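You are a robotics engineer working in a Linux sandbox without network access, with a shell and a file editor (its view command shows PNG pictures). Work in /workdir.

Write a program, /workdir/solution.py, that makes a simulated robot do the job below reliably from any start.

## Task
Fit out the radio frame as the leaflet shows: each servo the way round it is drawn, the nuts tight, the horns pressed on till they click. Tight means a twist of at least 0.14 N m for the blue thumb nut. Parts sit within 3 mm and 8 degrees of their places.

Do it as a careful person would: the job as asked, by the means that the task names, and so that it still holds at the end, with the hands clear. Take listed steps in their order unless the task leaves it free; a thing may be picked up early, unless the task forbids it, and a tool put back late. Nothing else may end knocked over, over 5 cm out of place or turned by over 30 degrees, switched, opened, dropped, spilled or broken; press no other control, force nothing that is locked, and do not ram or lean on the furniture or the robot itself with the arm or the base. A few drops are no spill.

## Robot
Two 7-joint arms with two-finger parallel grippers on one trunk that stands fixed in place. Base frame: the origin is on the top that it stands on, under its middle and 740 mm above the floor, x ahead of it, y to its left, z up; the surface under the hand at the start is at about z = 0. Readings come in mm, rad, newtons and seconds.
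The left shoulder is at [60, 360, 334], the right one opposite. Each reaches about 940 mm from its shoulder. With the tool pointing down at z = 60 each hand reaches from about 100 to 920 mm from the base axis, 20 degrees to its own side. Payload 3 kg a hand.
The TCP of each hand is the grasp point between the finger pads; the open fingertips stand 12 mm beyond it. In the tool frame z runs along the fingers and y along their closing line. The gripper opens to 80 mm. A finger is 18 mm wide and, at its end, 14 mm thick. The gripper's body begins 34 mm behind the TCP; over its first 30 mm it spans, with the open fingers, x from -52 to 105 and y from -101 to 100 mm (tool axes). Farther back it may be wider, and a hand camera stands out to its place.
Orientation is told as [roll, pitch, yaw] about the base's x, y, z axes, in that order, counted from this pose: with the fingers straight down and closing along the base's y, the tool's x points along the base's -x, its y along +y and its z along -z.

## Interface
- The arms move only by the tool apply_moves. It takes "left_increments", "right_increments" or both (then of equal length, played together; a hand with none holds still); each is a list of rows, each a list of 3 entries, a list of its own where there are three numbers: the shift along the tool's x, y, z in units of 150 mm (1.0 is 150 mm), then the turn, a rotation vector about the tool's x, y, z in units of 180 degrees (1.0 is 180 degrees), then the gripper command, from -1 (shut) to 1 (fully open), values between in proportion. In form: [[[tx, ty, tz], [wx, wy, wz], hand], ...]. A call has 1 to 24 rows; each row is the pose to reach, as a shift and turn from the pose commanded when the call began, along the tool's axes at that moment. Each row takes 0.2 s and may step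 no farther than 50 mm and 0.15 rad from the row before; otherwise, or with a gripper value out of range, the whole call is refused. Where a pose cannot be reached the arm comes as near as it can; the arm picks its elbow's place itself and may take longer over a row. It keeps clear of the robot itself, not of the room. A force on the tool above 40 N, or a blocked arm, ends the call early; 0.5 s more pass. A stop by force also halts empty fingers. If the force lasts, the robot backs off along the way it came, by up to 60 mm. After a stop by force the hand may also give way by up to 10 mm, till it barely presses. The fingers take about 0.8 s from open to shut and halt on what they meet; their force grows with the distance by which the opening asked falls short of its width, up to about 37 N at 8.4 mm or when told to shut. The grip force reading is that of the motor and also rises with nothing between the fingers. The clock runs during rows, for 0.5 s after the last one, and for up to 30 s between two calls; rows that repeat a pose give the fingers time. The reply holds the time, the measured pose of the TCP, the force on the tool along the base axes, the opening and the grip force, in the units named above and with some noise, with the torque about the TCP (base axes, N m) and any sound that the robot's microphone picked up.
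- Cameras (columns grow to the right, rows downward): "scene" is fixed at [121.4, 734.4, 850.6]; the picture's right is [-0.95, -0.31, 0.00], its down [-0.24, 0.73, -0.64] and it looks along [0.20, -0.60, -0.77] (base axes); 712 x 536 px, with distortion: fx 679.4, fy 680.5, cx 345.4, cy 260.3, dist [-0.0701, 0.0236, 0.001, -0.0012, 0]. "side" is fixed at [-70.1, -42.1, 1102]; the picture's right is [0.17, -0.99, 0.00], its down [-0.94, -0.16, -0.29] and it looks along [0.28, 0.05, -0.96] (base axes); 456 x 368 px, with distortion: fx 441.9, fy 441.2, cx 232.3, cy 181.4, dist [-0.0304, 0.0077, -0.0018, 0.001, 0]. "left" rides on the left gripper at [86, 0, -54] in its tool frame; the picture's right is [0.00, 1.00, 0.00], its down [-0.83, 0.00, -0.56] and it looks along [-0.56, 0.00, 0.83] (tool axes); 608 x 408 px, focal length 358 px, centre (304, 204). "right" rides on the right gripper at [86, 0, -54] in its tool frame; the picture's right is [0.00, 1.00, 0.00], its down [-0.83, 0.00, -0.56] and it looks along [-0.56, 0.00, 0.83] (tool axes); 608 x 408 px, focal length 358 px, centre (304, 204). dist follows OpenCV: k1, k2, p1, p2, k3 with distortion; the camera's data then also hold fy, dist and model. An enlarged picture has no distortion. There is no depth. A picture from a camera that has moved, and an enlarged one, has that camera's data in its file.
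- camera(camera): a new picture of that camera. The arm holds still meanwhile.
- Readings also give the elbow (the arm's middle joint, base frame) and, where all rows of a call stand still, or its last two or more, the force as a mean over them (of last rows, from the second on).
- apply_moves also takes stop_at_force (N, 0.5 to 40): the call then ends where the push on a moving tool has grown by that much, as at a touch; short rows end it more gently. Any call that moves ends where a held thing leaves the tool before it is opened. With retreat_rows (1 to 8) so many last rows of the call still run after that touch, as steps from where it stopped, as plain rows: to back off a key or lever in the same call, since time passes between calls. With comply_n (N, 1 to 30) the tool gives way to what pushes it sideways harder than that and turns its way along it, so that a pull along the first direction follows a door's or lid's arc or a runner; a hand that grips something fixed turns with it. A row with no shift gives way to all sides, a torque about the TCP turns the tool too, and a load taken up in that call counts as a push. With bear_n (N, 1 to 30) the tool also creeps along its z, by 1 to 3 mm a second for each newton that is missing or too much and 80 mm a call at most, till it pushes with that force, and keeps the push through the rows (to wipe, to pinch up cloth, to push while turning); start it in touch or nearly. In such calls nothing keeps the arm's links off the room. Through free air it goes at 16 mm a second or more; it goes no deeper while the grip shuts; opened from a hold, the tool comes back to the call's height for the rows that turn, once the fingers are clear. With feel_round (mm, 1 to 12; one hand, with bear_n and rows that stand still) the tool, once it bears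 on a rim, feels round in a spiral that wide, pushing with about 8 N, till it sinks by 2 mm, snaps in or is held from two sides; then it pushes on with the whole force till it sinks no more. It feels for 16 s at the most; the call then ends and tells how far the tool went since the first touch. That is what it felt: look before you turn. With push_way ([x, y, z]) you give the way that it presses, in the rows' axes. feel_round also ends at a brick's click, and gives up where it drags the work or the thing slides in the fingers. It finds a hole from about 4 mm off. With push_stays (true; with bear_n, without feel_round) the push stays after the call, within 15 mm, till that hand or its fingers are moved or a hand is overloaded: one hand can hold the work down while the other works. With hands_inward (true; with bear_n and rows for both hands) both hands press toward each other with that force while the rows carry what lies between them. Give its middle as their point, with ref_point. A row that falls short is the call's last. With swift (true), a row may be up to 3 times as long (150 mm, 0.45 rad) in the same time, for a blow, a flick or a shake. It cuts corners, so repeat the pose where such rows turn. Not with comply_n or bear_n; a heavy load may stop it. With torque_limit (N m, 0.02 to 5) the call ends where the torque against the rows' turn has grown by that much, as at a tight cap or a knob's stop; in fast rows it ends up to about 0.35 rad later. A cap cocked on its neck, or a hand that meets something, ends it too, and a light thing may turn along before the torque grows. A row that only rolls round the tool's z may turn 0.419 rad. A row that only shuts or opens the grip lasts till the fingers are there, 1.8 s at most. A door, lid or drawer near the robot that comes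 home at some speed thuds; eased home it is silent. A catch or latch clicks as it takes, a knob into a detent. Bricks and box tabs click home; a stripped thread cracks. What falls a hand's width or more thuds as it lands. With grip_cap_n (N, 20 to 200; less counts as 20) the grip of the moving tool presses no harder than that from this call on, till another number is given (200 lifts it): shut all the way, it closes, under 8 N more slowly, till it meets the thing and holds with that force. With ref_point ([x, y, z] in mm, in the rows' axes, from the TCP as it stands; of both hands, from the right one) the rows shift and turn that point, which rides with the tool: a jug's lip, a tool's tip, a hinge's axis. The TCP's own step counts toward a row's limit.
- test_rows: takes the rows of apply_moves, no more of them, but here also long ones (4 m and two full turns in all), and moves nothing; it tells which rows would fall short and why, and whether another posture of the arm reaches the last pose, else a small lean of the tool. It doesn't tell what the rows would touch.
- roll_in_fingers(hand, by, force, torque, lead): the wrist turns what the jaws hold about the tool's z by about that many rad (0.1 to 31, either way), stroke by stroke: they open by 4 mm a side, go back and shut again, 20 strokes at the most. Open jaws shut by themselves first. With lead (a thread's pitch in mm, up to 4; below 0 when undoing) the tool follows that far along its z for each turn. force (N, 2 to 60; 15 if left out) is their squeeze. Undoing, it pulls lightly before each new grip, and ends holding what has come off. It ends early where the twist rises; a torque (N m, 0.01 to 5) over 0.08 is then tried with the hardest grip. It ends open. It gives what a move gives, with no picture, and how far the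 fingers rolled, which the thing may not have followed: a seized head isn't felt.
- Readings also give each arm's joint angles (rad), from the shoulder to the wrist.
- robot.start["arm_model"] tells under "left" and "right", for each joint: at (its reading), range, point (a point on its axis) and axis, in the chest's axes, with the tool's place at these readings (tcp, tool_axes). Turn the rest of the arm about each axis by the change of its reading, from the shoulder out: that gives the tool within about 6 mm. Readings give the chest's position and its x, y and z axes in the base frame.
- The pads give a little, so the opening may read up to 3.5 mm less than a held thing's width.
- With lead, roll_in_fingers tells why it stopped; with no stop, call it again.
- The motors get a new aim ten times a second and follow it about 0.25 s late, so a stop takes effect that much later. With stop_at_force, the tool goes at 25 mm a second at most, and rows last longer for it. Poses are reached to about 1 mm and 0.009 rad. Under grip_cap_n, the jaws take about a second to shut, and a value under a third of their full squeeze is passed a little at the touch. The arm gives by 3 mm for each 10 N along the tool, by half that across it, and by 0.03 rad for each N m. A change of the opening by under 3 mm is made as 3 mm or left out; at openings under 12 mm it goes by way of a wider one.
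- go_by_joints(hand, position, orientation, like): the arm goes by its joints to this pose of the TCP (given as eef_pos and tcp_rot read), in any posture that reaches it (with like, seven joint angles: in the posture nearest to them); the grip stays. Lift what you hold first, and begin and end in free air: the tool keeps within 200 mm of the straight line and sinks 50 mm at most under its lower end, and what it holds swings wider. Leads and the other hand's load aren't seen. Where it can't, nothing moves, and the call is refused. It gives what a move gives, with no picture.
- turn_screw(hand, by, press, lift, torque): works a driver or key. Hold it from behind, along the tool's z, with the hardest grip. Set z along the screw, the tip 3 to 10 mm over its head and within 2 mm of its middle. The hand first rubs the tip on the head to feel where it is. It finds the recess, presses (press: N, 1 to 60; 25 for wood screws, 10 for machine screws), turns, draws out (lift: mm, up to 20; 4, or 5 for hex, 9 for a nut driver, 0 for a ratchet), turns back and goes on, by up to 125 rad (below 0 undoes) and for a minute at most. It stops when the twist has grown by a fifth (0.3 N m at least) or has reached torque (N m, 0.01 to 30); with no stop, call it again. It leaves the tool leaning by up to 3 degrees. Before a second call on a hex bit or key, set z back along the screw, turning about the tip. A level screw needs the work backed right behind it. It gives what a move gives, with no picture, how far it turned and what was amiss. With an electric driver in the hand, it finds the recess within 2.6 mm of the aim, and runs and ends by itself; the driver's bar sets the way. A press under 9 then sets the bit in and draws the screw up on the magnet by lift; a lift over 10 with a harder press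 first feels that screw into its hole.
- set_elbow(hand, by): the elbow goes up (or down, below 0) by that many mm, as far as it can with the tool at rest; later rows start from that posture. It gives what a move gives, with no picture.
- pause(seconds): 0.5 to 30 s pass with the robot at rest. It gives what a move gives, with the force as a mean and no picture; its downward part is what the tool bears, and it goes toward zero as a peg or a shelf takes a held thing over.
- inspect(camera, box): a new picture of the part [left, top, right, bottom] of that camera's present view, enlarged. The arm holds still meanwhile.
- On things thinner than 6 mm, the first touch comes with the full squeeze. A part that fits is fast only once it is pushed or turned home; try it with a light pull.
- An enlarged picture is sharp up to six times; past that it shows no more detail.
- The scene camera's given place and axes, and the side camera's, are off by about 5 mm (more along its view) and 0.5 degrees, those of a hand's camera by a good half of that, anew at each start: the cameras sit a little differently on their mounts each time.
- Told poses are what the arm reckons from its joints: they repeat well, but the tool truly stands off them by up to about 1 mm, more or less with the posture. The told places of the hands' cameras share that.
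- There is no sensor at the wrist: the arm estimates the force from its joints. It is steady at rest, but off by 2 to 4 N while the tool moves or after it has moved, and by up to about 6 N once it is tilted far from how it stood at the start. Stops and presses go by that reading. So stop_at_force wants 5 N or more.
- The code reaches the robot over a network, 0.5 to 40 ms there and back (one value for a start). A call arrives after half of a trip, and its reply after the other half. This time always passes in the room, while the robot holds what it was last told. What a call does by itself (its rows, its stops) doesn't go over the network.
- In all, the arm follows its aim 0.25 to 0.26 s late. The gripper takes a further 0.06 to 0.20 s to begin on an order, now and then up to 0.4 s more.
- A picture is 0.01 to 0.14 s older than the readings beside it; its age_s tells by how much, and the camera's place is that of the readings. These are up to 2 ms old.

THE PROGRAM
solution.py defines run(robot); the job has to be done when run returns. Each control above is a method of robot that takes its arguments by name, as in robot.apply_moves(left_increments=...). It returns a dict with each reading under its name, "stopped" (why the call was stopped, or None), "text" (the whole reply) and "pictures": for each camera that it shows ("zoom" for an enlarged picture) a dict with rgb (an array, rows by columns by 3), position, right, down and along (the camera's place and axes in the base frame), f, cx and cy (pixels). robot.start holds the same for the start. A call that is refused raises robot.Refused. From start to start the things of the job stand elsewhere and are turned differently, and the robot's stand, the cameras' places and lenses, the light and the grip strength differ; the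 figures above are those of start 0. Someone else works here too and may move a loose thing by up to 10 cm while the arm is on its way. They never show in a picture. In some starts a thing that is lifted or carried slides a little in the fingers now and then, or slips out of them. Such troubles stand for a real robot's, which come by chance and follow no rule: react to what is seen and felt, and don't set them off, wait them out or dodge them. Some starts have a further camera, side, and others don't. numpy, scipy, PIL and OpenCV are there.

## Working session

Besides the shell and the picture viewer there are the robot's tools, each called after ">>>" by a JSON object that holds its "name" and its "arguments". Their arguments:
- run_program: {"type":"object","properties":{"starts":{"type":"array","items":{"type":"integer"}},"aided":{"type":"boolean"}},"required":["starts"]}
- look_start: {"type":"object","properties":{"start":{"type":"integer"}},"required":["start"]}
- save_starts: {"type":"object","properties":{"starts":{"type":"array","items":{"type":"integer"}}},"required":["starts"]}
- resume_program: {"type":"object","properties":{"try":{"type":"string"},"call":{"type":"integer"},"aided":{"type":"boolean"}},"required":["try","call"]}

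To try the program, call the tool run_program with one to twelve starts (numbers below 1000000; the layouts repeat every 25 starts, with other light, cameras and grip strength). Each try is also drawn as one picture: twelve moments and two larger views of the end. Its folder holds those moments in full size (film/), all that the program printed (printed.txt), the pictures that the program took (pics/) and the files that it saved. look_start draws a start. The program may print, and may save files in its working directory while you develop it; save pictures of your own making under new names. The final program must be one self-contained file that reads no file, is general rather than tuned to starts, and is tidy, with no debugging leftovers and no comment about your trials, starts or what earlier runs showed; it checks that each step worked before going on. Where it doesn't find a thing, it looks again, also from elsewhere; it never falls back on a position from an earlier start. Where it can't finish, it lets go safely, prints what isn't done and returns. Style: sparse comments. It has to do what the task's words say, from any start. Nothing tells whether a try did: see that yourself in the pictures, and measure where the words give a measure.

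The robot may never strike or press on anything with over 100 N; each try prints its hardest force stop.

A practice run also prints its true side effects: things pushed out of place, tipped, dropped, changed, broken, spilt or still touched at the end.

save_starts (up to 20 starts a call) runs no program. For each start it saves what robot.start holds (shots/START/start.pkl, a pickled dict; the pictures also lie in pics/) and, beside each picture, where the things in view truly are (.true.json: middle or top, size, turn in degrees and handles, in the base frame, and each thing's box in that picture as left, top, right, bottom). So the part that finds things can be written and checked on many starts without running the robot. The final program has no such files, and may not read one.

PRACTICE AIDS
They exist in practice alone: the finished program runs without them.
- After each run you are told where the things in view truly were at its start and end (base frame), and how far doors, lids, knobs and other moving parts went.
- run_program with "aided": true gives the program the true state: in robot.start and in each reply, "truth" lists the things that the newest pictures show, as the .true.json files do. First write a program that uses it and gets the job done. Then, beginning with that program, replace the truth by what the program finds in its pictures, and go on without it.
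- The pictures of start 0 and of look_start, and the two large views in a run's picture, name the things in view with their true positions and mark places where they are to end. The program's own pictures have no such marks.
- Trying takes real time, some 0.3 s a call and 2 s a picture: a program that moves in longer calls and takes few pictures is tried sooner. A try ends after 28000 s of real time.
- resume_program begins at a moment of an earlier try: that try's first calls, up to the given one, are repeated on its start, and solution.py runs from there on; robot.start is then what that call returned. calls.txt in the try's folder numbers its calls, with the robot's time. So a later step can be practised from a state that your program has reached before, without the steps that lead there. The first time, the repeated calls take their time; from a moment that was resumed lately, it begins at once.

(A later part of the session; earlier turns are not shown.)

```bash
cd /workdir; cat src/f_bench.py
```

```text
# ---------------------------------------------------------------- finding things on the bench

FAR = 3000
SURE = .62
TABLE = block((-FAR, FAR), (-FAR, FAR), (-100, 0))
CLUTTER = block((-FAR, FAR), (-FAR, FAR), (-100, 70))
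MAT = block((-140, 140), (-370, 370), (-30, 0))
BENCH_TOP = block((-340, 330), (-640, 660), (-30, 100))
PEG = [post(0, 0, 6, (-12, -.5))]
RACKS = [block((x - 5, x + 5), (-23, 23), (-12, -.5)) for x in (-55, 55)]
FITTED_FRAME = block((-30, 30), (-150, 205), (-40, 10))
FRAME_SOLIDS = ([block((-x, x), y, (-40, 0)) for x, y in ((50, (-135, 180)), (41, (-172, 205)), (30, (205, 226)))]
                + [block((-27, 27), (RECEIVER_AT - 17, RECEIVER_AT + 17), (0, 6)),
                   block((-40, 40), (BATTERY_AT - 21, BATTERY_AT + 21), (0, 8)), post(0, WEIGHT_AT, 16, (0, 8))]
                + [post(x, y, 3, (0, 24)) for x, y in STUDS])


def surroundings(x, right, left):
    """The walls on the right and behind, the next table on the left and the shelf above, as room to keep out of."""
    return [block((-FAR, FAR), (-FAR, right), (0, FAR)), block((x + 380, FAR), (-FAR, FAR), (0, FAR)),
            block((-FAR, FAR), (left, FAR), (0, 120)), block((x, FAR), (-FAR, FAR), (720, FAR))]


class Part:
    def __init__(self, kind, T, score):
        self.kind, self.T, self.score = kind, T, score
        self.seat, self.turned = None, 0.

    @property
    def centre(self):
        return self.kind.centre(self.T)

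    def solids(self):
        return self.kind.shape.placed(self.T)


class Bench:
    """What is known of the things in front of the robot, and the looks that find it out."""

    def __init__(self, rig):
        self.rig = rig
        self.parts, self.stands, self.last_seen = [], [], []
        self.frame = self.mat = self.shaft_sides = None
        self.room = surroundings(305, -517, 520)
        self.leaflet = [block((450, FAR), (-FAR, FAR), (0, 130)), block((520, FAR), (-FAR, FAR), (0, 268))]
        self.whim, self.visited, self.unlucky, self.frame_lost = 0., [], [], False

    def fixed(self, without=None):
        solids = [TABLE] + self.stands
        if self.frame is not None:
            solids += [MAT.moved(self.mat)] + [solid.moved(self.frame) for solid in FRAME_SOLIDS]
        return solids + [s for p in self.parts if p.seat is not None and p is not without for s in p.solids()]

    def loose(self, without=None):
        solids = self.room + self.leaflet + self.rig.body
        return solids + [s for p in self.parts if p.seat is None and p is not without for s in p.solids()]

    def bounds(self, stooping=False):
        """What the arms keep clear of on their way from place to place, or where they reach down."""
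        ground = [CLUTTER.moved(shift(z=-32)), FITTED_FRAME.moved(self.frame)] if stooping else [CLUTTER]
        return ground + self.room + self.leaflet

    def screens(self, point, without=None, radius=90):
        return [s for s in self.fixed(without)[1:] + self.loose(without) if s.distance(point) < radius]

    def on_frame(self, point):
        return any(solid.distance(carry(inv(self.frame), point) * (1, 1, 0)) < 5 for solid in FRAME_SOLIDS)

    def levels(self, point, without=None):
        """The heights at which something may rest near a point, lowest first."""
        inset = -MAT.moved(self.mat @ shift(z=15)).distance(np.r_[point[:2], MAT_TOP])
        solids = [s.moved(self.frame) for s in FRAME_SOLIDS] + [s for p in self.parts if p is not without for s in p.solids()]
        tops = [s.T[2, 3] + np.abs(s.T[2, :3]) @ s.half for s in solids if s.distance(np.r_[point[:2], s.T[2, 3]]) < 10]
        tops += [FRAME_TOP + NUT_LOOSE for stud in STUDS if norm(carry(inv(self.frame), point)[:2] - stud) < 10]
        return [0.] * int(inset < 14) + [MAT_TOP, STAND_TOP] * int(inset > -5) + sorted(tops)

    def go(self, hand, q):
        self.visited = [(hand, self.rig.arms[hand].tool_poses(q)[0])]
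        self.rig.travel(hand, q, self.bounds())

    def misgivings(self, hand, T):
        """An extra cost that makes a new attempt differ from those that failed."""
        return self.whim * self.rig.chance.random() + sum(
            3 * ramp(np.dot(apart(T, failed), (1 / 40, 3)), 1, 0) for by, failed in self.unlucky if by == hand)

    def best_posture(self, choices):
        """Of (cost, hand, tool pose) choices the easiest one, as (hand, joints)."""
        rig, best = self.rig, (np.inf,)
        choices = [(cost + .6 * (hand != rig.active) + self.misgivings(hand, T), hand, T) for cost, hand, T in choices]
        for cost, hand, T in sorted(choices, key=lambda choice: choice[0]):
            spheres = rig.hand_spheres(hand)
            if cost < best[0] and clearance(carry(T, spheres[:, :3]), spheres[:, 3], self.bounds() + rig.body) > 16:
                found = rig.posture(hand, T, self.bounds())
                if found and cost + found[0] < best[0]:
                    best = (cost + found[0], hand, found[1])
        if len(best) == 1:
            raise Trouble('no arm gets there')
        return best[1:]

    def vantage(self, point, distance, slants, hands=HANDS, yaws=range(0, 360, 30), unlike=(), without=None):
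        """Brings a camera to look at a point, at one of the slants from the vertical; returns its hand."""
        choices, screens = [], [s for s in self.screens(point, without, 300) if s.distance(point) > 12]
        for hand, yaw, slant, farther in itertools.product(hands, yaws, slants, (0, 60, 130)):
            T = turn_z(yaw * DEG) @ turn_y((CAMERA_SLANT - slant) * DEG) @ DOWN
            camera = T @ self.rig.camera[hand]
            eye = point - (distance + farther) * camera[:3, 2]
            apart_by = min([np.arccos(camera[:3, 2] @ view.T[:3, 2] - 1e-9) for view in unlike] + [np.pi]) / DEG
            if apart_by > 22:
                hidden = any(solid.hides(point[None], eye, 6)[0] for solid in screens)
                cost = .15 * slants.index(slant) + farther / 100 + 3 * hidden + 1.5 * ramp(apart_by, 45, 22)
                choices.append((cost, hand, shift(*eye - camera[:3, 3]) @ T))
        hand, q = self.best_posture(choices)
        self.go(hand, q)
        return hand

    # -- the mat, the frame and the leaflet

    def take_stock(self):
        views = self.persist(self.overview)
        for hand in HANDS:
            self.persist(self.calibrate, hand)
            for view in views[hand]:
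                view.T = view.tool @ self.rig.camera[hand]
        self.spot_mat(views['left'] + views['right'], self.frame)
        self.persist(self.read_leaflet)
        self.search(KIT)

    def persist(self, step, *arguments):
        """Tries a look again, from other places, if it fails."""
        for whim in (0., 1., 2., 3.):
            self.whim = whim
            try:
                return step(*arguments)
            except Trouble as trouble:
                reason = trouble
            finally:
                self.whim = 0.
        raise reason

    def overview(self):
        rig, views = self.rig, {}
        for hand, side in (('right', -1), ('left', 1)):
            views[hand] = [rig.look(self.vantage(np.array([310., side * y, 0]), 430, (0, 12, 24), [hand],
                                                 range(-60, 61, 30))) for y in (310, 70)]
            white = np.float32(white_of(views[hand]))
            rig.white[hand] = rig.white[hand] * white
            for view in views[hand]:
                view.rgb, view.cache = view.rgb / white, {}
        frame = self.spot_frame(views['left'] + views['right'])
        self.spot_mat(views['left'] + views['right'], frame)
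        x, y = self.mat[:2, 3]
        self.frame, self.room = frame, surroundings(x + 15, y - 665, y + 665)
        self.leaflet = [solid.moved(shift(x - 300)) for solid in self.leaflet]
        rig.choose_parking(self.bounds())
        return views

    def spot_mat(self, views, frame):
        mats = [T for T in footprint(views, 'green', MAT_TOP) if apart(T, frame)[0] < 250]
        if not mats:
            raise Trouble('the mat is not to be seen')
        self.mat = mats[0] @ turn_z(np.pi * (mats[0][0, 0] < 0))

    def spot_frame(self, views):
        def best_view(T):
            return max(views, key=lambda view: view.sees(carry(T, FRAME.edges[:, :3])).sum())

        found = []
        for patch, way in itertools.product(footprint(views, 'wood', FRAME_TOP), (0, np.pi)):
            poses = [patch @ turn_z(way) @ shift(y=-27) @ turn_z(angle * DEG) for angle in range(-8, 9, 2)]
            score, T = sweep(FRAME, np.zeros(3), poses, [best_view(poses[4])], 130, 3.)[0]
            view = best_view(T)
            T = fit(FRAME, T, [view], (6, 4, 2, 1.5), LEVEL)
            seen = fit(FRAME, T, [view], (4, 2, 1.5, 1), (5, 5, 5, .01, .01, .01))
            fitted = [s for p in self.parts if p.seat is not None for s in p.kind.shape.placed(T @ p.seat)]
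            found.append((score * edge_share(FRAME, seen, view, fitted), T))
        score, T = max(found, key=lambda entry: entry[0], default=(0, None))
        if score < .38:
            raise Trouble('the radio frame is not to be seen')
        return T

    def move_frame(self, T):
        for part in self.parts:
            if part.seat is not None:
                part.T = T @ inv(self.frame) @ part.T
        self.frame = T

    def find_frame(self):
        self.move_frame(self.spot_frame([self.rig.look(self.vantage(self.frame[:3, 3], 400, (0, 12, 24)))]))
        self.frame_lost = False

    def track_frame(self, views, screens=()):
        """Follows a small slide of the frame; returns its pose as this camera sees it."""
        screens = [*screens, *(s for p in self.parts if p.seat is not None for s in p.solids())]

        def from_start(slide, reaches):
            T = fit(FRAME, self.frame @ slide, views, reaches, LEVEL, screens=screens)
            seen = fit(FRAME, T, views, (1, .8, .6), (1, 1, .3, .002, .002, .002), screens=screens)
            return edge_share(FRAME, seen, views[0], screens) - .01 * apart(T, self.frame)[0], T, seen

        fits = [from_start(shift(), (1.5, 1))]
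        if fits[0][0] < .85:
            fits += [from_start(shift(x, y), (4, 3, 2, 1)) for x in (-4, 0, 4) for y in (-4, 0, 4)]
        share, T, seen = max(fits, key=lambda entry: entry[0])
        if share < .55:
            self.frame_lost = True
            raise Trouble('the radio frame has moved')
        self.move_frame(shift(*T[:2, 3], FRAME_TOP) @ turn_z(heading(T)))
        return seen

    def calibrate(self, hand):
        rig, views = self.rig, []
        shoulder = rig.arms[hand].shoulder
        point = min(carry(self.frame, np.outer(np.arange(-80, 141, 20), Y)),
                    key=lambda p: abs(norm((p - shoulder)[:2]) - 430))
        outward = np.arctan2(*(point - shoulder)[1::-1]) / DEG
        for yaw, slant in ((-90, 24), (0, 0), (0, 24), (0, 44), (90, 24)):
            self.vantage(point, 190, (slant, slant - 8, slant + 8), [hand], outward + yaw + np.array([0, -10, 10]))
            views.append(rig.look(hand))
        start = fit(FRAME, self.frame, views, (12, 8), LEVEL)
        mount, T = calibrate(FRAME, start, views, (14, 12, 10, 8, 8, 6, 5, 4, 3, 2, 1.5, 1, .8))
        if min(edge_share(FRAME, fit(FRAME, T, [view], (1,), LEVEL), view) for view in views) < .7:
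            raise Trouble('the radio frame does not look as it should')
        rig.camera[hand], self.frame = mount, shift(*T[:2, 3], FRAME_TOP) @ turn_z(heading(T))

    def read_leaflet(self):
        """Finds the leaflet behind the mat, and from its plan view on which side each servo's shaft goes."""
        behind = self.mat @ shift(170, 0, -MAT_TOP)
        hand = self.vantage(carry(behind @ SHEET, (110, 0, 0)), 440, (44, 52, 36), yaws=(0, -15, 15))
        view = self.rig.look(hand)
        poses = [behind @ shift(0, y) @ turn_z(yaw * DEG) @ SHEET for y in range(-160, 161, 40) for yaw in range(-6, 7, 2)]
        fits = [fit(LEAFLET, T, [view], (10, 6, 4, 2), LEVEL)
                for _, T in sweep(LEAFLET, 150 * X, poses, [view], 50, 2.5)[:4]]
        sheet = max(fits, key=lambda T: edge_share(LEAFLET, T, view))
        self.shaft_sides = shaft_sides(self.rig.look(hand, carry(sheet, PLAN_AT), 95), sheet)
        self.leaflet = [block((-2, 299), (-212, 212), (-130, 2)).moved(sheet)]

    # -- the loose parts

    def missing(self, kinds, score=0.):
        return [kind for kind in kinds if sum(p.kind is kind and p.score > score for p in self.parts) < KIT[kind]]

    def note(self, new):
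        """Lists a part, unless a likelier one is known to be there; tells whether it did."""
        rivals = [p for p in self.parts if norm((p.centre - new.centre) * (1, 1, .4)) < 16
                  and (p.kind is new.kind or p.seat is None)]
        if all(p.score < new.score for p in rivals):
            self.parts = [p for p in self.parts if p not in rivals] + [new]
        return new in self.parts

    def forget(self, part):
        self.parts.remove(part)
        self.last_seen = [np.r_[part.centre[:2], MAT_TOP]]

    def search(self, kinds):
        """Looks over the bench, and again from elsewhere, until all parts of these kinds are found."""
        near = carry(self.mat, [(-10, -300, 0), (0, -60, 0), (-110, 130, 0), (-10, 340, 0)])
        far = carry(self.mat, [(-120, 520, 0), (120, 520, 0), (-190, 0, 0), (110, -480, 0), (-110, -480, 0)])
        here = self.last_seen[0] if self.last_seen else self.rig.tool(self.rig.active)[:3, 3]
        near, far = (sorted(spots, key=lambda spot: norm(spot - here)) for spots in (near, far))
        looks = ([(spot, 330, (0, 12, 24), True) for spot in self.last_seen]
                 + [(spot, 420, (0, 12, 24), bool(self.last_seen)) for spot in near + far]
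                 + [(spot, 330, (34, 44, 24), True) for spot in self.last_seen + near + far])
        self.last_seen = []
        for spot, distance, slants, thorough in looks:
            if not self.missing(kinds):
                return
            with suppress(Trouble):
                self.scan(self.vantage(spot, distance, slants), distance, thorough)

    def scan(self, hand, distance, thorough):
        """Takes one look, and a closer one at each spot that has the colour of a missing part."""
        def known():
            return [solid for part in self.parts for solid in part.solids()
                    if part.score > SURE and (part.seat is None or part.kind in kinds)]

        whole = self.rig.look(hand)
        masks = self.rig.body + self.leaflet + [solid.moved(self.frame) for solid in FRAME_SOLIDS if not thorough]
        fitted = [solid for part in self.parts if part.seat is not None for solid in part.solids()]
        for clue in ('red', 'blue', 'yellow', 'white', 'lime', 'black'):
            kinds, misses = [kind for kind in KIT if clue in kind.clues], 0
            size = max(kind.radius for kind in kinds)
            for uv in whole.blobs(clue, distance, masks + known()) if self.missing(kinds, SURE) else ():
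                spot = whole.on_level(uv, FRAME_TOP + 10)
                if not self.on_frame(spot):
                    spot = whole.on_level(uv, 22)
                if misses > 2 + 2 * thorough + 2 * (clue == 'black') or not self.missing(kinds, SURE):
                    break
                if (BENCH_TOP.moved(self.mat).distance(spot) > 0 or not whole.inside(uv, 8)
                        or whole.covered(uv[None], known(), 5.)[0]):
                    continue
                view = self.rig.look(hand, spot, 3.2 * size)
                view.screens += [solid for solid in known() if solid.distance(spot) < 2 * size + 30]
                found = [Part(kind, *kind.recognise([view], spot, max(kind.radius, 16), self.levels(spot), fitted, tumbled))
                         for kind in kinds for tumbled in {False, thorough}]
                part = max(found, key=lambda part: part.score)
                shown = view.sees(carry(part.T, part.kind.skin[:, :3])).mean()
                part.score *= min(shown + (.4 if thorough else .1), 1) ** 2
                misses += not (part.score > (.45 if thorough else .55) and self.note(part))

    def measure(self, part, again=True):
        """Fixes a part's pose from two sides."""
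        kind, views = part.kind, []
        for _ in range(2):
            hand = self.vantage(part.centre, max(195, 160 + kind.radius), (34, 44, 24, 10, 55), unlike=views, without=part)
            views.append(self.rig.look(hand, part.centre, 2 * kind.radius + 36))
            views[-1].screens += [s for p in self.parts if p.kind is kind and p.seat is not None for s in p.solids()]
        levels, screens = self.levels(part.centre, part), self.screens(part.centre, part)
        T, score = kind.recognise(views, part.centre, 20, levels, screens)
        if score < .62:
            T, score = max((T, score), kind.recognise(views, part.centre, 20, levels, screens, True),
                           key=lambda entry: entry[1])
        if again and .3 < score < .7 and norm(kind.centre(T) - part.centre) > 12:
            part.T = T
            return self.measure(part, False)
        alone = [likeness(kind.shape, fit(kind.shape, T, [view], play=LEVEL, screens=screens), [view], screens)
                 for view in views]
        mistaken = any(p is not part and p.kind is kind and norm(p.centre - kind.centre(T)) < 6 for p in self.parts)
        if score < .45 or min(alone) < .3 or mistaken:
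            self.forget(part)
            raise Trouble(f'the {kind.name} is not where it was')
        part.T, part.score = T, 1.
        if abs(kind.bottom(T) - STAND_TOP) < .5:
            under = shift(*part.centre[:2], STAND_TOP) @ turn_z(heading(T))
            self.stands += [solid.moved(under) for solid in (PEG if kind.round else RACKS)]


def shaft_sides(view, sheet):
    """Reads the plan view: its nuts give the scale, its battery the nose, and its horns the shafts."""
    x, y = np.meshgrid(np.arange(-30, 30, .25), np.arange(-55, 55, .25), indexing='ij')
    grid = np.stack([x, y, 0 * x], -1) + PLAN_AT

    def colour(points):
        return sample(view.blurred(1), view.project(carry(sheet, points)))

    picture = colour(grid)
    paper = np.median(picture.reshape(-1, 3), 0)
    hue, saturation = hue_and_saturation(picture * paper.mean() / paper)
    blue = np.uint8((np.abs(hue) > 145 * DEG) & (saturation > .15))
    count, _, stats, middles = cv2.connectedComponentsWithStats(cv2.morphologyEx(blue, cv2.MORPH_CLOSE, np.ones((3, 3))))
    largest = 1 + np.argsort(-stats[1:, cv2.CC_STAT_AREA])[:4]
    if count < 5 or stats[largest, cv2.CC_STAT_AREA].min() < 50:
        raise Trouble('the plan on the leaflet is not to be seen')
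    nuts = grid[0, 0] + .25 * np.c_[middles[largest, ::-1], np.zeros(4)]
    middle = nuts.mean(0)
    scale = np.abs(nuts - middle).mean(0) / (*STUDS[-1], 1)

    def drawn(x, y):
        return colour(middle + scale * (np.array([x, y, 0]) + 3 * rot(2, np.arange(6))[:, :, 0])).mean(0)

    greenness = [end[1] / end[0] for end in (drawn(0, BATTERY_AT), drawn(0, -BATTERY_AT))]
    nose = 1 if greenness[0] > greenness[1] else -1
    light = {y: np.log(drawn(16 * nose, y * nose).sum() / drawn(-16 * nose, y * nose).sum()) for y in SLOTS}
    if abs(scale[0] / scale[1] - 1) > .2 or min(map(abs, light.values())) < .3:
        raise Trouble('the plan on the leaflet cannot be read')
    return {y: int(np.sign(value)) for y, value in light.items()}
```

```bash
cd /workdir; cat src/d_parts.py; cat src/e_rig.py
```

```text
# ---------------------------------------------------------------- the parts of the kit

SLOTS = (-34, 34, 0)
BAR_HOLES = (-82, 82)
STUDS = tuple(itertools.product((-27, 27), BAR_HOLES))
RECEIVER_AT, BATTERY_AT, WEIGHT_AT = -140, 142, 200
SHAFT_AT = 10
MAT_TOP, STAND_TOP, FRAME_TOP = 9., 21., 47.
NUT_LOOSE, NUT_TIGHT, PITCH = 15.5, 10.1, .8
HORN_LOOSE, HORN_HEIGHT = 14.1, 9.
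SHEET = shift(z=2) @ turn_y(-62 * DEG)
PLAN_AT = np.array([64., -153., 0.])


def servo_shape():
    shape = Shape()
    shape.box('grey', (-20, 20), (-10, 10), (0, 36.4), 1.2)
    shape.box('grey', (-27, 27), (-9, 9), (26.2, 28.7), .4)
    shape.drum('grey', SHAFT_AT, 0, 7.2, (36.4, 39.5))
    shape.drum('yellow', SHAFT_AT, 0, 3, (39, 43), .5, .6)
    for side in (-1, 1):
        shape.patch('purple', (-19, 19), 10 * side, (9, 22.7), (0, side, 0))
        shape.patch('purple', 20 * side, (-9, 9), (9, 22.7), (side, 0, 0))
        shape.panel('grey', (-13, 13), 10.1 * side, (9.5, 21), (0, side, 0))
        for z in (9, 22.7):
            shape.line((-19, 10 * side, z), (19, 10 * side, z), (0, side, 0), (0, side, 0))
            shape.line((20 * side, -9, z), (20 * side, 9, z), (side, 0, 0), (side, 0, 0))
    return shape


def bar_shape():
    shape = Shape(2.)
    shape.box('red', (-91, 91), (-6, 6), (0, 8), .5)
    for x in BAR_HOLES:
        shape.ring((x, 0, 8), 2.9)
        shape.ring((x, 0, 0), 2.9, (0, -1))
    return shape


def nut_shape():
    shape = Shape(1.)
    shape.drum('blue', 0, 0, 10.7, (4, 14), .6)
    shape.drum('blue', 0, 0, 6, (0, 4))
    shape.ring((0, 0, 14), 3.45, crease=2.)
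    shape.ring((0, 0, 0), 3.45, (0, -1), crease=2.)
    return shape


def horn_shape():
    shape = Shape(1.)
    shape.drum('grey', 0, 0, 11, (3.5, 9), .5)
    shape.drum('grey', 0, 0, 5.5, (0, 3.5))
    shape.ring((0, 0, 9.1), 2.2, crease=2.5)
    shape.ring((0, 0, 0), 3.2, (0, -1), crease=2.5)
    return shape


def receiver_shape():
    shape = Shape()
    shape.box('yellow', (-23, 23), (-13, 13), (0, 18), 2.5, .1)
    shape.strip(block((-18, 18), (-3.5, 3.5), (18, 18)))
    for end in (-1, 1):
        shape.panel('ink', 23.1 * end, (-9, 9), (8, 15), (end, 0, 0))
        shape.coat('ink', [(16.6 * end, y, 18) for y in (-2, 0, 2)] + [(15.5 * end, 0, 18)], UP)
    return shape


def battery_shape():
    shape = Shape(2.)
    shape.box('lime', (-36, 36), (-17, 17), (0, 22), 3.5, .1)
    shape.panel('grey', (-30.6, 30.6), (-13.75, 13.75), 22.1, UP)
    return shape


def weight_shape():
    shape = Shape(1.)
    shape.drum('brass', 0, 0, 12, (0, 24), 1., .6)
    return shape


def frame_shape():
    """The frame about its middle slot, with the top of its plate at z = 0 and its nose along y."""
    shape = Shape(2.)

    def wall(corners, z, crease):
        corners = np.c_[corners, np.full(len(corners), z)]
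        for a, b in zip(corners, np.roll(corners, -1, 0)):
            shape.line(a, b, UP, np.cross(b - a, UP), 0., crease)

    def oblong(y, a, b):
        return [(a, y - b), (a, y + b), (-a, y + b), (-a, y - b)]

    side = [(34, -172), (50, -100), (50, 100), (46, 165), (28, 210), (14, 226)]
    wall(side + [(-x, y) for x, y in side[::-1]], 0, .5)
    for y in SLOTS:
        wall(oblong(y, 20.4, 10.4)[::-1], 0, .5)
    for y, a, b, height in ((RECEIVER_AT, 23.5, 13.5, 6), (BATTERY_AT, 36.5, 17.5, 8)):
        wall(oblong(y, a + 3.5, b + 3.5), height, 0.)
        wall(oblong(y, a, b)[::-1], height - 1.2, 0.)
    shape.ring((0, WEIGHT_AT, 7.6), 15.9, (1, 0), (0, 1), 0.)
    shape.ring((0, WEIGHT_AT, 6.9), 12.6, (-1, 0), (0, 1), 0.)
    for x, y in STUDS:
        shape.rods.append((x, y, 2.4, 11, 22))
    return shape


def leaflet_shape():
    """The leaflet in its own plane, with x up the sheet from the middle of its lower edge."""
    shape = Shape(6.)
    shape.outline([(0, -210, 0), (297, -210, 0), (297, 210, 0), (0, 210, 0)], UP)
    for y in (-102, 0, 102):
        shape.line((8, y, 0), (266, y, 0), UP, UP)
    shape.line((137, -204, 0), (137, 204, 0), UP, UP)
    return shape


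def sphere_points(count):
    z = 1 - (2 * np.arange(count) + 1) / count
    return np.sqrt(1 - z * z)[:, None] * rot(2, 2.39996 * np.arange(count))[:, :, 0] + z[:, None] * UP


# Spots of the finger pads that may take hold (tool x and z), and what each costs.
PAD_SPOTS = ((0, 7.5, 0), (0, 3, .15), (0, 9.7, .25), (6, 9.3, .7), (-6, 9.3, .7))
GRASP_ANGLES = np.add.outer((0, 90, 180, 270), (0, 15, 30, 35, 45, 50, 55, 60, 75)).ravel() * DEG


class Kind:
    """A sort of part: its looks, its symmetries, the ways it can lie and the ways it can be held.

    Each hold is a point between the pads, the axis along which they close, and the width there.
    """

    def __init__(self, name, shape, clues, spins, flips, ups, holds, entry):
        self.name, self.shape, self.clues, self.entry, self.round = name, shape, clues.split(), entry, spins > 2
        self.skin = shape.edges[:, [0, 1, 2, 12]]
        self.middle = UP * (self.skin[:, 2] + self.skin[:, 3]).max() / 2
        self.radius = (norm(self.skin[:, :3] - self.middle) + self.skin[:, 3]).max()
        self.turns = np.array([shift(*self.middle) @ turn_z(2 * np.pi * k / spins) @ turn_x(np.pi * flip)
                               @ shift(*-self.middle) for k in range(spins) for flip in range(flips)])
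        self.ups = np.array(ups, float)
        grasps = [(shift(*point) @ pose(swing(Y, unit(axis))) @ turn_y(angle) @ turn_z(side) @ DOWN
                   @ shift(-x, 0, -z), width, cost + .1 * rank)
                  for rank, (point, axis, width) in enumerate(holds) for angle in GRASP_ANGLES
                  for side in (0, np.pi) for x, z, cost in PAD_SPOTS]
        grasps = [(G, width, cost) for G, width, cost in grasps if self.fits_in_hand(G, width)]
        grasps, self.widths, self.costs = map(np.array, zip(*grasps))
        self.grasps = self.turns[:, None] @ grasps

    def fits_in_hand(self, G, width):
        spheres = np.vstack([PALM, finger_spheres(width + 3)])
        return clearance(carry(G, spheres[:, :3]), spheres[:, 3], self.shape.solids) > .7

    def centre(self, T):
        return carry(T, self.middle)

    def bottom(self, T):
        return (carry(T, self.skin[:, :3])[:, 2] - self.skin[:, 3]).min()

    def uprightness(self, T):
        return (T @ self.turns)[:, 2, 2].max()

    def tidy(self, T):
        """The same pose, with a leaning round part spun so that its y axis is level."""
        if self.round and abs(T[2, 2]) < .999:
            return T @ turn_z(np.arctan2(T[2, 1], T[2, 0]))
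        return T

    def twin(self, T, like):
        """Of the poses that look the same as T, the one that is turned most like the given one."""
        twins = T @ self.turns
        best = twins[np.einsum('nij,ij->n', twins[:, :3, :3], like[:3, :3]).argmax()]
        return pose(swing(like[:3, 2], best[:3, 2]) @ like[:3, :3], best[:3, 3]) if self.round else best

    def offsets(self, A, B):
        """Where the points of the part's surface are in pose A, counted from where they are in B."""
        return carry(self.twin(A, B), self.skin[:, :3]) - carry(B, self.skin[:, :3])

    def mismatch(self, A, B):
        return norm(self.offsets(A, B)).max()

    def distinct(self, ups):
        kept = []
        for up in ups:
            if all((self.turns[:, :3, :3] @ up @ known).max() < .975 for known in kept):
                kept.append(up)
        return kept

    def attitudes(self, centre, ups, count):
        """Poses about a centre, with each of the part's given directions upward, at so many headings."""
        return [shift(*centre) @ turn_z(yaw) @ pose(swing(up + 1e-7, UP)) @ shift(*-self.middle)
                for up in self.distinct(ups)
                for yaw in np.arange(1 if self.round and abs(up[2]) == 1 else count) * 2 * np.pi / count]

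    def settled(self, T, levels):
        """The pose laid flat on the nearest level, or None if it is not nearly so."""
        ups = (T @ self.turns)[:, :3, :3] @ self.ups.T
        up = max(ups.transpose(0, 2, 1).reshape(-1, 3), key=lambda way: way[2])
        flat = shift(*self.centre(T)) @ pose(swing(up, UP)) @ shift(*-self.centre(T)) @ T
        rise = min((level - self.bottom(flat) for level in levels), key=abs)
        return shift(z=rise) @ flat if self.mismatch(flat, T) < 1.6 + .03 * self.radius and abs(rise) < 4.5 else None

    def recognise(self, views, centre, span, levels, screens=(), tumbled=False):
        """The likeliest pose near a point, with its likeness; tumbled tries every attitude."""
        ups, grain = (sphere_points(100), 2.) if tumbled else (self.ups, 1.4)
        poses = self.attitudes(centre, ups, int(np.clip(2.2 * self.radius / grain, 16, 24 if tumbled else 144)))
        starts, found = [], []
        ranked = sweep(self.shape, self.middle, poses, views, span, grain)
        for score, T in ranked[:150]:
            if len(starts) == (14 if tumbled else 6) or score < .65 * ranked[0][0]:
                break
            if all(self.mismatch(T, known) > min(.4 * self.radius, 10) for known in starts):
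                starts.append(T)
        starts.append(fit(self.shape, starts[0], views, (7, 6, 5), screens=screens))
        for T in starts:
            T = fit(self.shape, T, views, (3.5, 2.5, 2, 1.5, 1, .6), screens=screens)
            odds, flat = self.odds(T), self.settled(T, levels)
            if flat is None:
                sunk = len(views) > 1 and self.bottom(T) < levels[0] - 3
                found.append((likeness(self.shape, T, views, screens) * odds * (.5 if sunk else .92), T))
            else:
                found.append((likeness(self.shape, T, views, screens) * odds * (.96 - .03 * self.mismatch(flat, T)), flat))
                flat = fit(self.shape, flat, views, (1.5, .8, .5), LEVEL, screens=screens)
                found.append((likeness(self.shape, flat, views, screens) * odds, flat))
        score, T = max(found, key=lambda entry: entry[0])
        return self.tidy(T) if self.round else self.facing(T, views, screens), score

    def odds(self, T):
        return 1. if self.uprightness(T) > .8 else .92

    def facing(self, T, views, screens):
        """Of a pose and those half a turn from it, the one whose markings match best."""
        alone = [(fit(self.shape, T, [view], (1.2, .8, .5), LEVEL, screens=screens), [view]) for view in views]
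        turns = [shift()] + [shift(*self.middle) @ pose(rot(i, np.pi)) @ shift(*-self.middle) for i in range(3)]
        return T @ max(turns, key=lambda turn: self.odds(T @ turn) * sum(
            likeness(self.shape, seen @ turn, view, screens) for seen, view in alone))


SERVO = Kind('servo', servo_shape(), 'black', 1, 1, (Z, Y, -Y),
             [((0, 0, 34.5), X, 40), ((0, 0, 26), Y, 20), ((0, 0, 27.4), X, 54), ((0, 0, 11), X, 40),
              ((0, -5, 11), X, 40), ((0, 5, 11), X, 40), ((-11, -4, 18.2), Z, 36.4), ((-11, 4, 18.2), Z, 36.4),
              ((-12, 0, 31), Y, 20), ((12, 0, 31), Y, 20), ((0, 0, 10), Y, 20)], 25.8)
BAR = Kind('clamp bar', bar_shape(), 'red', 2, 2, (Z, Y), [((x, 0, 6.2), Y, 12) for x in (58, 30, 0, 76)], 21.6)
NUT = Kind('thumb nut', nut_shape(), 'blue', 12, 1, (Z, -Z, X),
           [((0, 0, 8.5), Y, 20.6), ((3, 0, 7), Z, 14), ((0, 0, 9), Y + .5 * Z, 22.5)], 8.5)
HORN = Kind('servo horn', horn_shape(), 'white', 12, 1, (Z, -Z, X),
            [((0, 0, 6.5), Y, 22), ((0, 0, 4), Y, 22), ((0, 0, 4.5), Z, 9), ((8, 0, 6.2), Z, 5.5)], 3.)
RECEIVER = Kind('receiver', receiver_shape(), 'yellow', 2, 1, (Z, -Z, Y),
                [((0, 0, 13), Y, 26), ((0, 0, 11), X, 46), ((0, 0, 9), Z, 18), ((15, 0, 14), Y, 26),
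                 ((0, 7, 13.5), X, 46)], 6.)
BATTERY = Kind('battery', battery_shape(), 'white lime', 2, 1, (Z, -Z, Y),
               [((0, 0, 15), Y, 34), ((0, 0, 13.5), X, 72), ((0, 0, 11), Z, 22), ((23, 0, 16), Y, 34)], 8.)
WEIGHT = Kind('nose weight', weight_shape(), 'yellow', 12, 2, (Z, X), [((0, 0, 16), Y, 24), ((0, 0, 12), Z, 24)], 8.)
KIT = {SERVO: 3, BAR: 2, NUT: 4, HORN: 3, RECEIVER: 1, BATTERY: 1, WEIGHT: 1}
FRAME, LEAFLET = frame_shape(), leaflet_shape()


# ---------------------------------------------------------------- the robot

PARKED = np.array([0, -1.17, 0, 2.52, 0, 1.79, 0])
FOLDED = np.array([0, -1.1, 0, 2.82, 0, 1.42, 0])
READY = np.array([0, -.6, 0, 2.65, 0, 1.09, 0])
JOINT_WEIGHTS = np.array([1, 1.5, 1, 1, .5, .5, .3])
NO_LOAD = np.zeros((0, 4))


def shortest_path(nodes, clear):
    """Joins the first posture to the second by way of the others, testing only the steps that matter."""
    length = norm((nodes[:, None] - nodes) * JOINT_WEIGHTS) + .25
    length[1, 1] = 0
    queue, reached = [(0., 0., [0])], set()
    while queue:
        _, gone, path = heapq.heappop(queue)
        last = path[-1]
        if last in reached or (last and not clear(*nodes[path[-2:]])):
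            continue
        if last == 1:
            return nodes[path]
        reached.add(last)
        for k in set(range(len(nodes))) - reached:
            heapq.heappush(queue, (gone + length[last, k] + length[k, 1], gone + length[last, k], path + [k]))
    return None


class Rig:
    """Both arms and their cameras, with planned moves that keep clear of given solids."""

    def __init__(self, robot):
        self.robot, self.now = robot, robot.start
        chest = np.array(self.now['chest position'], float)
        self.arms = {hand: Arm(self.now['arm_model'][hand], chest) for hand in HANDS}
        self.lens = {hand: self.now['pictures'][hand] for hand in HANDS}
        self.camera = {hand: inv(self.tool(hand)) @ camera_pose(self.lens[hand]) for hand in HANDS}
        self.aim = {hand: self.tool(hand) for hand in HANDS}
        self.white = {hand: np.ones(3) for hand in HANDS}
        self.opening = {hand: 80. for hand in HANDS}
        self.load = {hand: NO_LOAD for hand in HANDS}
        self.trail = {hand: [] for hand in HANDS}
        self.parked, self.raised_from = {hand: FOLDED for hand in HANDS}, {}
        self.active, self.sounds, self.chance = 'left', '', np.random.default_rng(0)
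        self.body = [post(0, 0, 54, (0, 42)), block((-115, 69), (-26, 26), (72, 116)),
                     block((-200, 0), (-30, 30), (0, 900))]
        for x, y, z in (arm.shoulder for arm in self.arms.values()):
            self.body += [post(x, y, 80, (0, 25)), post(x, y, 68, (0, z)),
                          block((x - 155, x + 10), (y - 95, y + 95), (0, 110))]

    def call(self, name, **arguments):
        try:
            reply = getattr(self.robot, name)(**arguments)
        except self.robot.Refused as refusal:
            raise Trouble(f'{name} was refused: {refusal}') from None
        if 'left_eef_pos' in reply:
            self.now = reply
        self.sounds += f" {reply.get('heard') or ''}".rstrip()
        return reply

    def tool(self, hand):
        R = Rotation.from_euler('xyz', self.now[hand + '_tcp_rot']).as_matrix()
        return pose(R, self.now[hand + '_eef_pos']) @ DOWN

    def joints(self, hand):
        return np.array(self.now[hand + '_joint angles'], float)

    def gap(self, hand):
        return self.now[hand + '_finger_gap']

    def force(self, hand):
        return np.array(self.now[hand + '_ft_force'], float)

    # -- planning

    def hand_spheres(self, hand):
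        return np.vstack([PALM, finger_spheres(self.gap(hand)), self.load[hand]])

    def arm_gaps(self, hand, q, solids, twin_at):
        """For each posture, the links' clearance from the solids, and from the berth that the robot gives itself."""
        own, twin = self.arms[hand].sphere_centres(q), self.arms[other(hand)].sphere_centres(twin_at)

        def between(first, others):
            return (norm(own[:, first:, None] - others[:, None]) - RADII[first:, None] - RADII[:others.shape[1]]).min((1, 2))

        outer = clearance(own[:, 4:19], RADII[4:19], solids + self.body) - 8
        return outer, np.min([between(11, own[:, :5]) - 35, between(4, twin) - 35,
                              clearance(own[:, 9:], RADII[9:] + 28, self.body[3:]),
                              4 * clearance(own[:, 9:], RADII[9:] + 42, self.body[4::3]),
                              clearance(own[:, 4:], RADII[4:] + 8, self.body[:3])], 0)

    def posture(self, hand, T, solids, near=None, pull=.12):
        """The least awkward clear posture for a pose, as (cost, joints), or None."""
        arm, best = self.arms[hand], (np.inf, None)
        q = arm.postures(T)
        strain = arm.strain(q)
        cost = strain + pull * norm(q - (self.joints(hand) if near is None else near))
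        order = np.argsort(cost)
        order = order[strain[order] < 2.2]
        for some in (order[:1], order[1:25:2], order[25::3]):
            some = some[cost[some] < best[0] - .1]
            if len(some):
                outer, inner = self.arm_gaps(hand, q[some], solids, self.parked[other(hand)])
                total = np.where((outer > 10) & (inner > -20), cost[some] + 12 * ramp(inner, 35, -20) ** 2, np.inf)
                best = min(best, (total.min(), q[some[total.argmin()]]), key=lambda entry: entry[0])
        return None if best[1] is None else best

    def wound_back(self, hand, q, stroke):
        """The posture from which the last joint has its longest clear stroke, and that stroke."""
        arm = self.arms[hand]
        angles = arm.limits[6].mean() + arm.sign[6] * np.arange(-stroke / 2 - .1, stroke / 2 + .15, .1)
        turned = np.array([np.r_[q[:6], angle] for angle in angles])
        clear = self.arm_gaps(hand, turned, [], self.parked[other(hand)])[1] > -20
        runs = np.split(np.arange(len(clear)), np.flatnonzero(np.diff(clear)) + 1)
        longest = max(runs, key=lambda run: clear[run].sum())[1:-1]
        if clear[longest].sum() < 5:
            raise Trouble('the wrist has no room to turn')
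        return turned[longest[0]], np.ptp(angles[longest])

    def whole_gap(self, hand, q, solids, twin_at):
        T, spheres = self.arms[hand].tool_poses(q), self.hand_spheres(hand)
        outer, inner = self.arm_gaps(hand, q, solids, twin_at)
        return np.minimum(clearance(spread(T, spheres), spheres[:, 3], solids + self.body), outer + 6), inner

    def choose_parking(self, solids):
        for hand, inward in zip(HANDS, (.2, .8)):
            lifts = [np.linspace(FOLDED, PARKED, 8) + turn * np.eye(7)[0] for turn in np.linspace(inward, -.5, 14)]
            self.parked[hand] = max(lifts, key=lambda q: min(self.whole_gap(hand, q, solids, PARKED)[0].min(), 12))[-1]

    def route(self, hand, goal, solids):
        """Postures that lead to the goal in straight, clear joint moves."""
        arm, start = self.arms[hand], self.joints(hand)

        def gaps(q):
            return np.transpose(self.whole_gap(hand, q, solids, self.joints(other(hand))))

        def clear(a, b):
            q = np.linspace(a, b, int(np.abs(a - b)[:6].max() / .03 + abs(a - b)[6] / .15) + 3)
            z = arm.tool_poses(q)[:, 2, 3]
            return z.min() > min(z[0], z[-1]) - 35 and np.all(gaps(q) > need)

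        need = np.minimum(14, gaps(np.array([start, goal])).min(0) - 3)
        vias = [start + share * (goal - start) + rise * np.array([0, -1, 0, -.3, 0, 1.3, 0])
                for share in (0, .25, .5, .75, 1) for rise in (.1, .25, .5)]
        vias += [np.r_[end[0], shape[1:6], end[6]] for end in (start, goal) for shape in (READY, FOLDED)]
        for q in np.linspace(start, goal, 7):
            T = arm.tool_poses(q)[0]
            T[2, 3] = max(T[2, 3], 200)
            vias += sorted(arm.postures(T, .1), key=lambda lifted: norm(lifted - q))[:1]
        vias += self.trail[hand][-10:]
        chance, ready = self.chance, np.r_[READY[:6], goal[6]]
        for extra, slack in ((0, 0), (40, 0), (100, 8), (100, 12)):
            need = need - (slack / 4, slack)
            vias += list(chance.dirichlet((1, 1, 1), extra) @ (start, goal, ready) + chance.normal(0, .3, (extra, 7)))
            nodes = np.clip(vias, arm.limits[:, 0] + .08, arm.limits[:, 1] - .08)
            nodes = nodes[arm.tool_poses(nodes)[:, 2, 3] < 450]
            path = shortest_path(np.vstack([start, goal, nodes[np.all(gaps(nodes) > need + 4, 1)]]), clear)
            if path is not None:
                return path
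        raise Trouble(f'no clear way for the {hand} arm')

    # -- moving

    def hop(self, hand, a, b):
        """Goes from one posture to the next; what the robot refuses is done in halves, and at last by rows."""
        T = self.arms[hand].tool_poses(b)[0]
        try:
            reply = self.call('go_by_joints', hand=hand, position=T[:3, 3].tolist(), like=b.tolist(),
                              orientation=Rotation.from_matrix((T @ DOWN)[:3, :3]).as_euler('xyz').tolist())
            self.aim[hand] = self.tool(hand) if reply['stopped'] else T
        except Trouble:
            if np.max(np.abs(b - a) * JOINT_WEIGHTS) > .3:
                self.hop(hand, a, (a + b) / 2)
                return self.hop(hand, (a + b) / 2, b)
            self.check_reach(hand, T)
            reply = self.line(hand, T)
        if reply['stopped']:
            raise Trouble(reply['stopped'])

    def follow(self, hand, goal, solids):
        if hand in self.raised_from:
            self.line(hand, self.raised_from.pop(hand), 40)
        path = self.route(hand, goal, solids)
        for first, last in zip(path, path[1:]):
            legs = np.linspace(first, last, int(np.abs(last - first)[:6].max() / 1.2) + 2)
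            for a, b in zip(legs, legs[1:]):
                self.hop(hand, a, b)
                self.trail[hand].append(a)

    def park(self, hand, solids):
        T = self.arms[hand].tool_poses(self.parked[hand])[0]
        if apart(T, self.tool(hand))[0] > 10:
            self.follow(hand, np.r_[self.parked[hand][0], FOLDED[1:]], solids)
            self.raised_from[hand] = self.aim[hand]
            self.line(hand, T, 40)

    def travel(self, hand, goal, solids):
        """Takes an arm to a posture, with the other one parked out of its way."""
        self.park(other(hand), solids)
        self.active = hand
        self.follow(hand, goal, solids)

    def increments(self, hand, steps):
        command = float(np.clip(self.opening[hand] / 40 - 1, -1, 1))
        return {hand + '_increments': [[(T[:3, 3] / 150).tolist(), (rotvec(T) / np.pi).tolist(), command] for T in steps]}

    def steps_to(self, hand, goal, stride):
        way = inv(self.aim[hand]) @ goal
        d = np.r_[way[:3, 3], rotvec(way)]
        n = int(np.clip(np.ceil(max(norm(d[:3]) / stride, norm(d[3:]) / .12)), 1, 24))
        return [twist(d * i / n) for i in range(1, n + 1)]

    def check_reach(self, hand, goal):
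        if 'fall short' in self.call('test_rows', **self.increments(hand, self.steps_to(hand, goal, 20)))['text']:
            raise Trouble(f'the {hand} hand would fall short')

    def rows(self, hand, steps, **options):
        """Plays poses given in the tool's present axes."""
        reply = self.call('apply_moves', **self.increments(hand, steps), **options)
        if 'out of reach' in reply['text']:
            reply['stopped'] = f'the {hand} hand fell short'
        if reply['stopped'] and 'as far along' in reply['stopped']:
            way = steps[-1][:3, 3]
            share = carry(inv(self.aim[hand]), self.tool(hand)[:3, 3]) @ way / max(way @ way, 1e-6)
            self.aim[hand] = self.aim[hand] @ twist(share * np.r_[way, rotvec(steps[-1])])
        elif reply['stopped'] or 'bear_n' in options or 'comply_n' in options:
            self.aim[hand] = self.tool(hand)
        else:
            self.aim[hand] = self.aim[hand] @ steps[-1]
        return reply

    def line(self, hand, goal, stride=20., **options):
        return self.rows(hand, self.steps_to(hand, goal, stride), **options)

    def grip(self, hand, opening, **options):
        self.opening[hand] = opening
        self.rows(hand, [np.eye(4)] * 2, **options)
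        return self.gap(hand)

    # -- seeing

    def look(self, hand, centre=None, width=None):
        """A picture from a hand's camera, enlarged to so many mm round a point if one is given."""
        tool = self.tool(hand)
        if centre is None:
            picture = self.call('camera', camera=hand)['pictures'][hand]
        else:
            whole = View(self.lens[hand], tool, self.camera[hand])
            centre = np.array(centre, float)
            size = whole.size * np.clip(width * whole.f / whole.depth(centre) / whole.size[1], 1 / 6, 1)
            corner = np.clip(whole.project(centre) - size / 2, 0, whole.size - size)
            picture = self.call('inspect', camera=hand, box=np.r_[corner, corner + size].tolist())['pictures']['zoom']
        fingers = [solid.moved(tool) for solid in finger_solids(self.gap(hand))]
        return View(picture, tool, self.camera[hand], fingers, self.white[hand])
```

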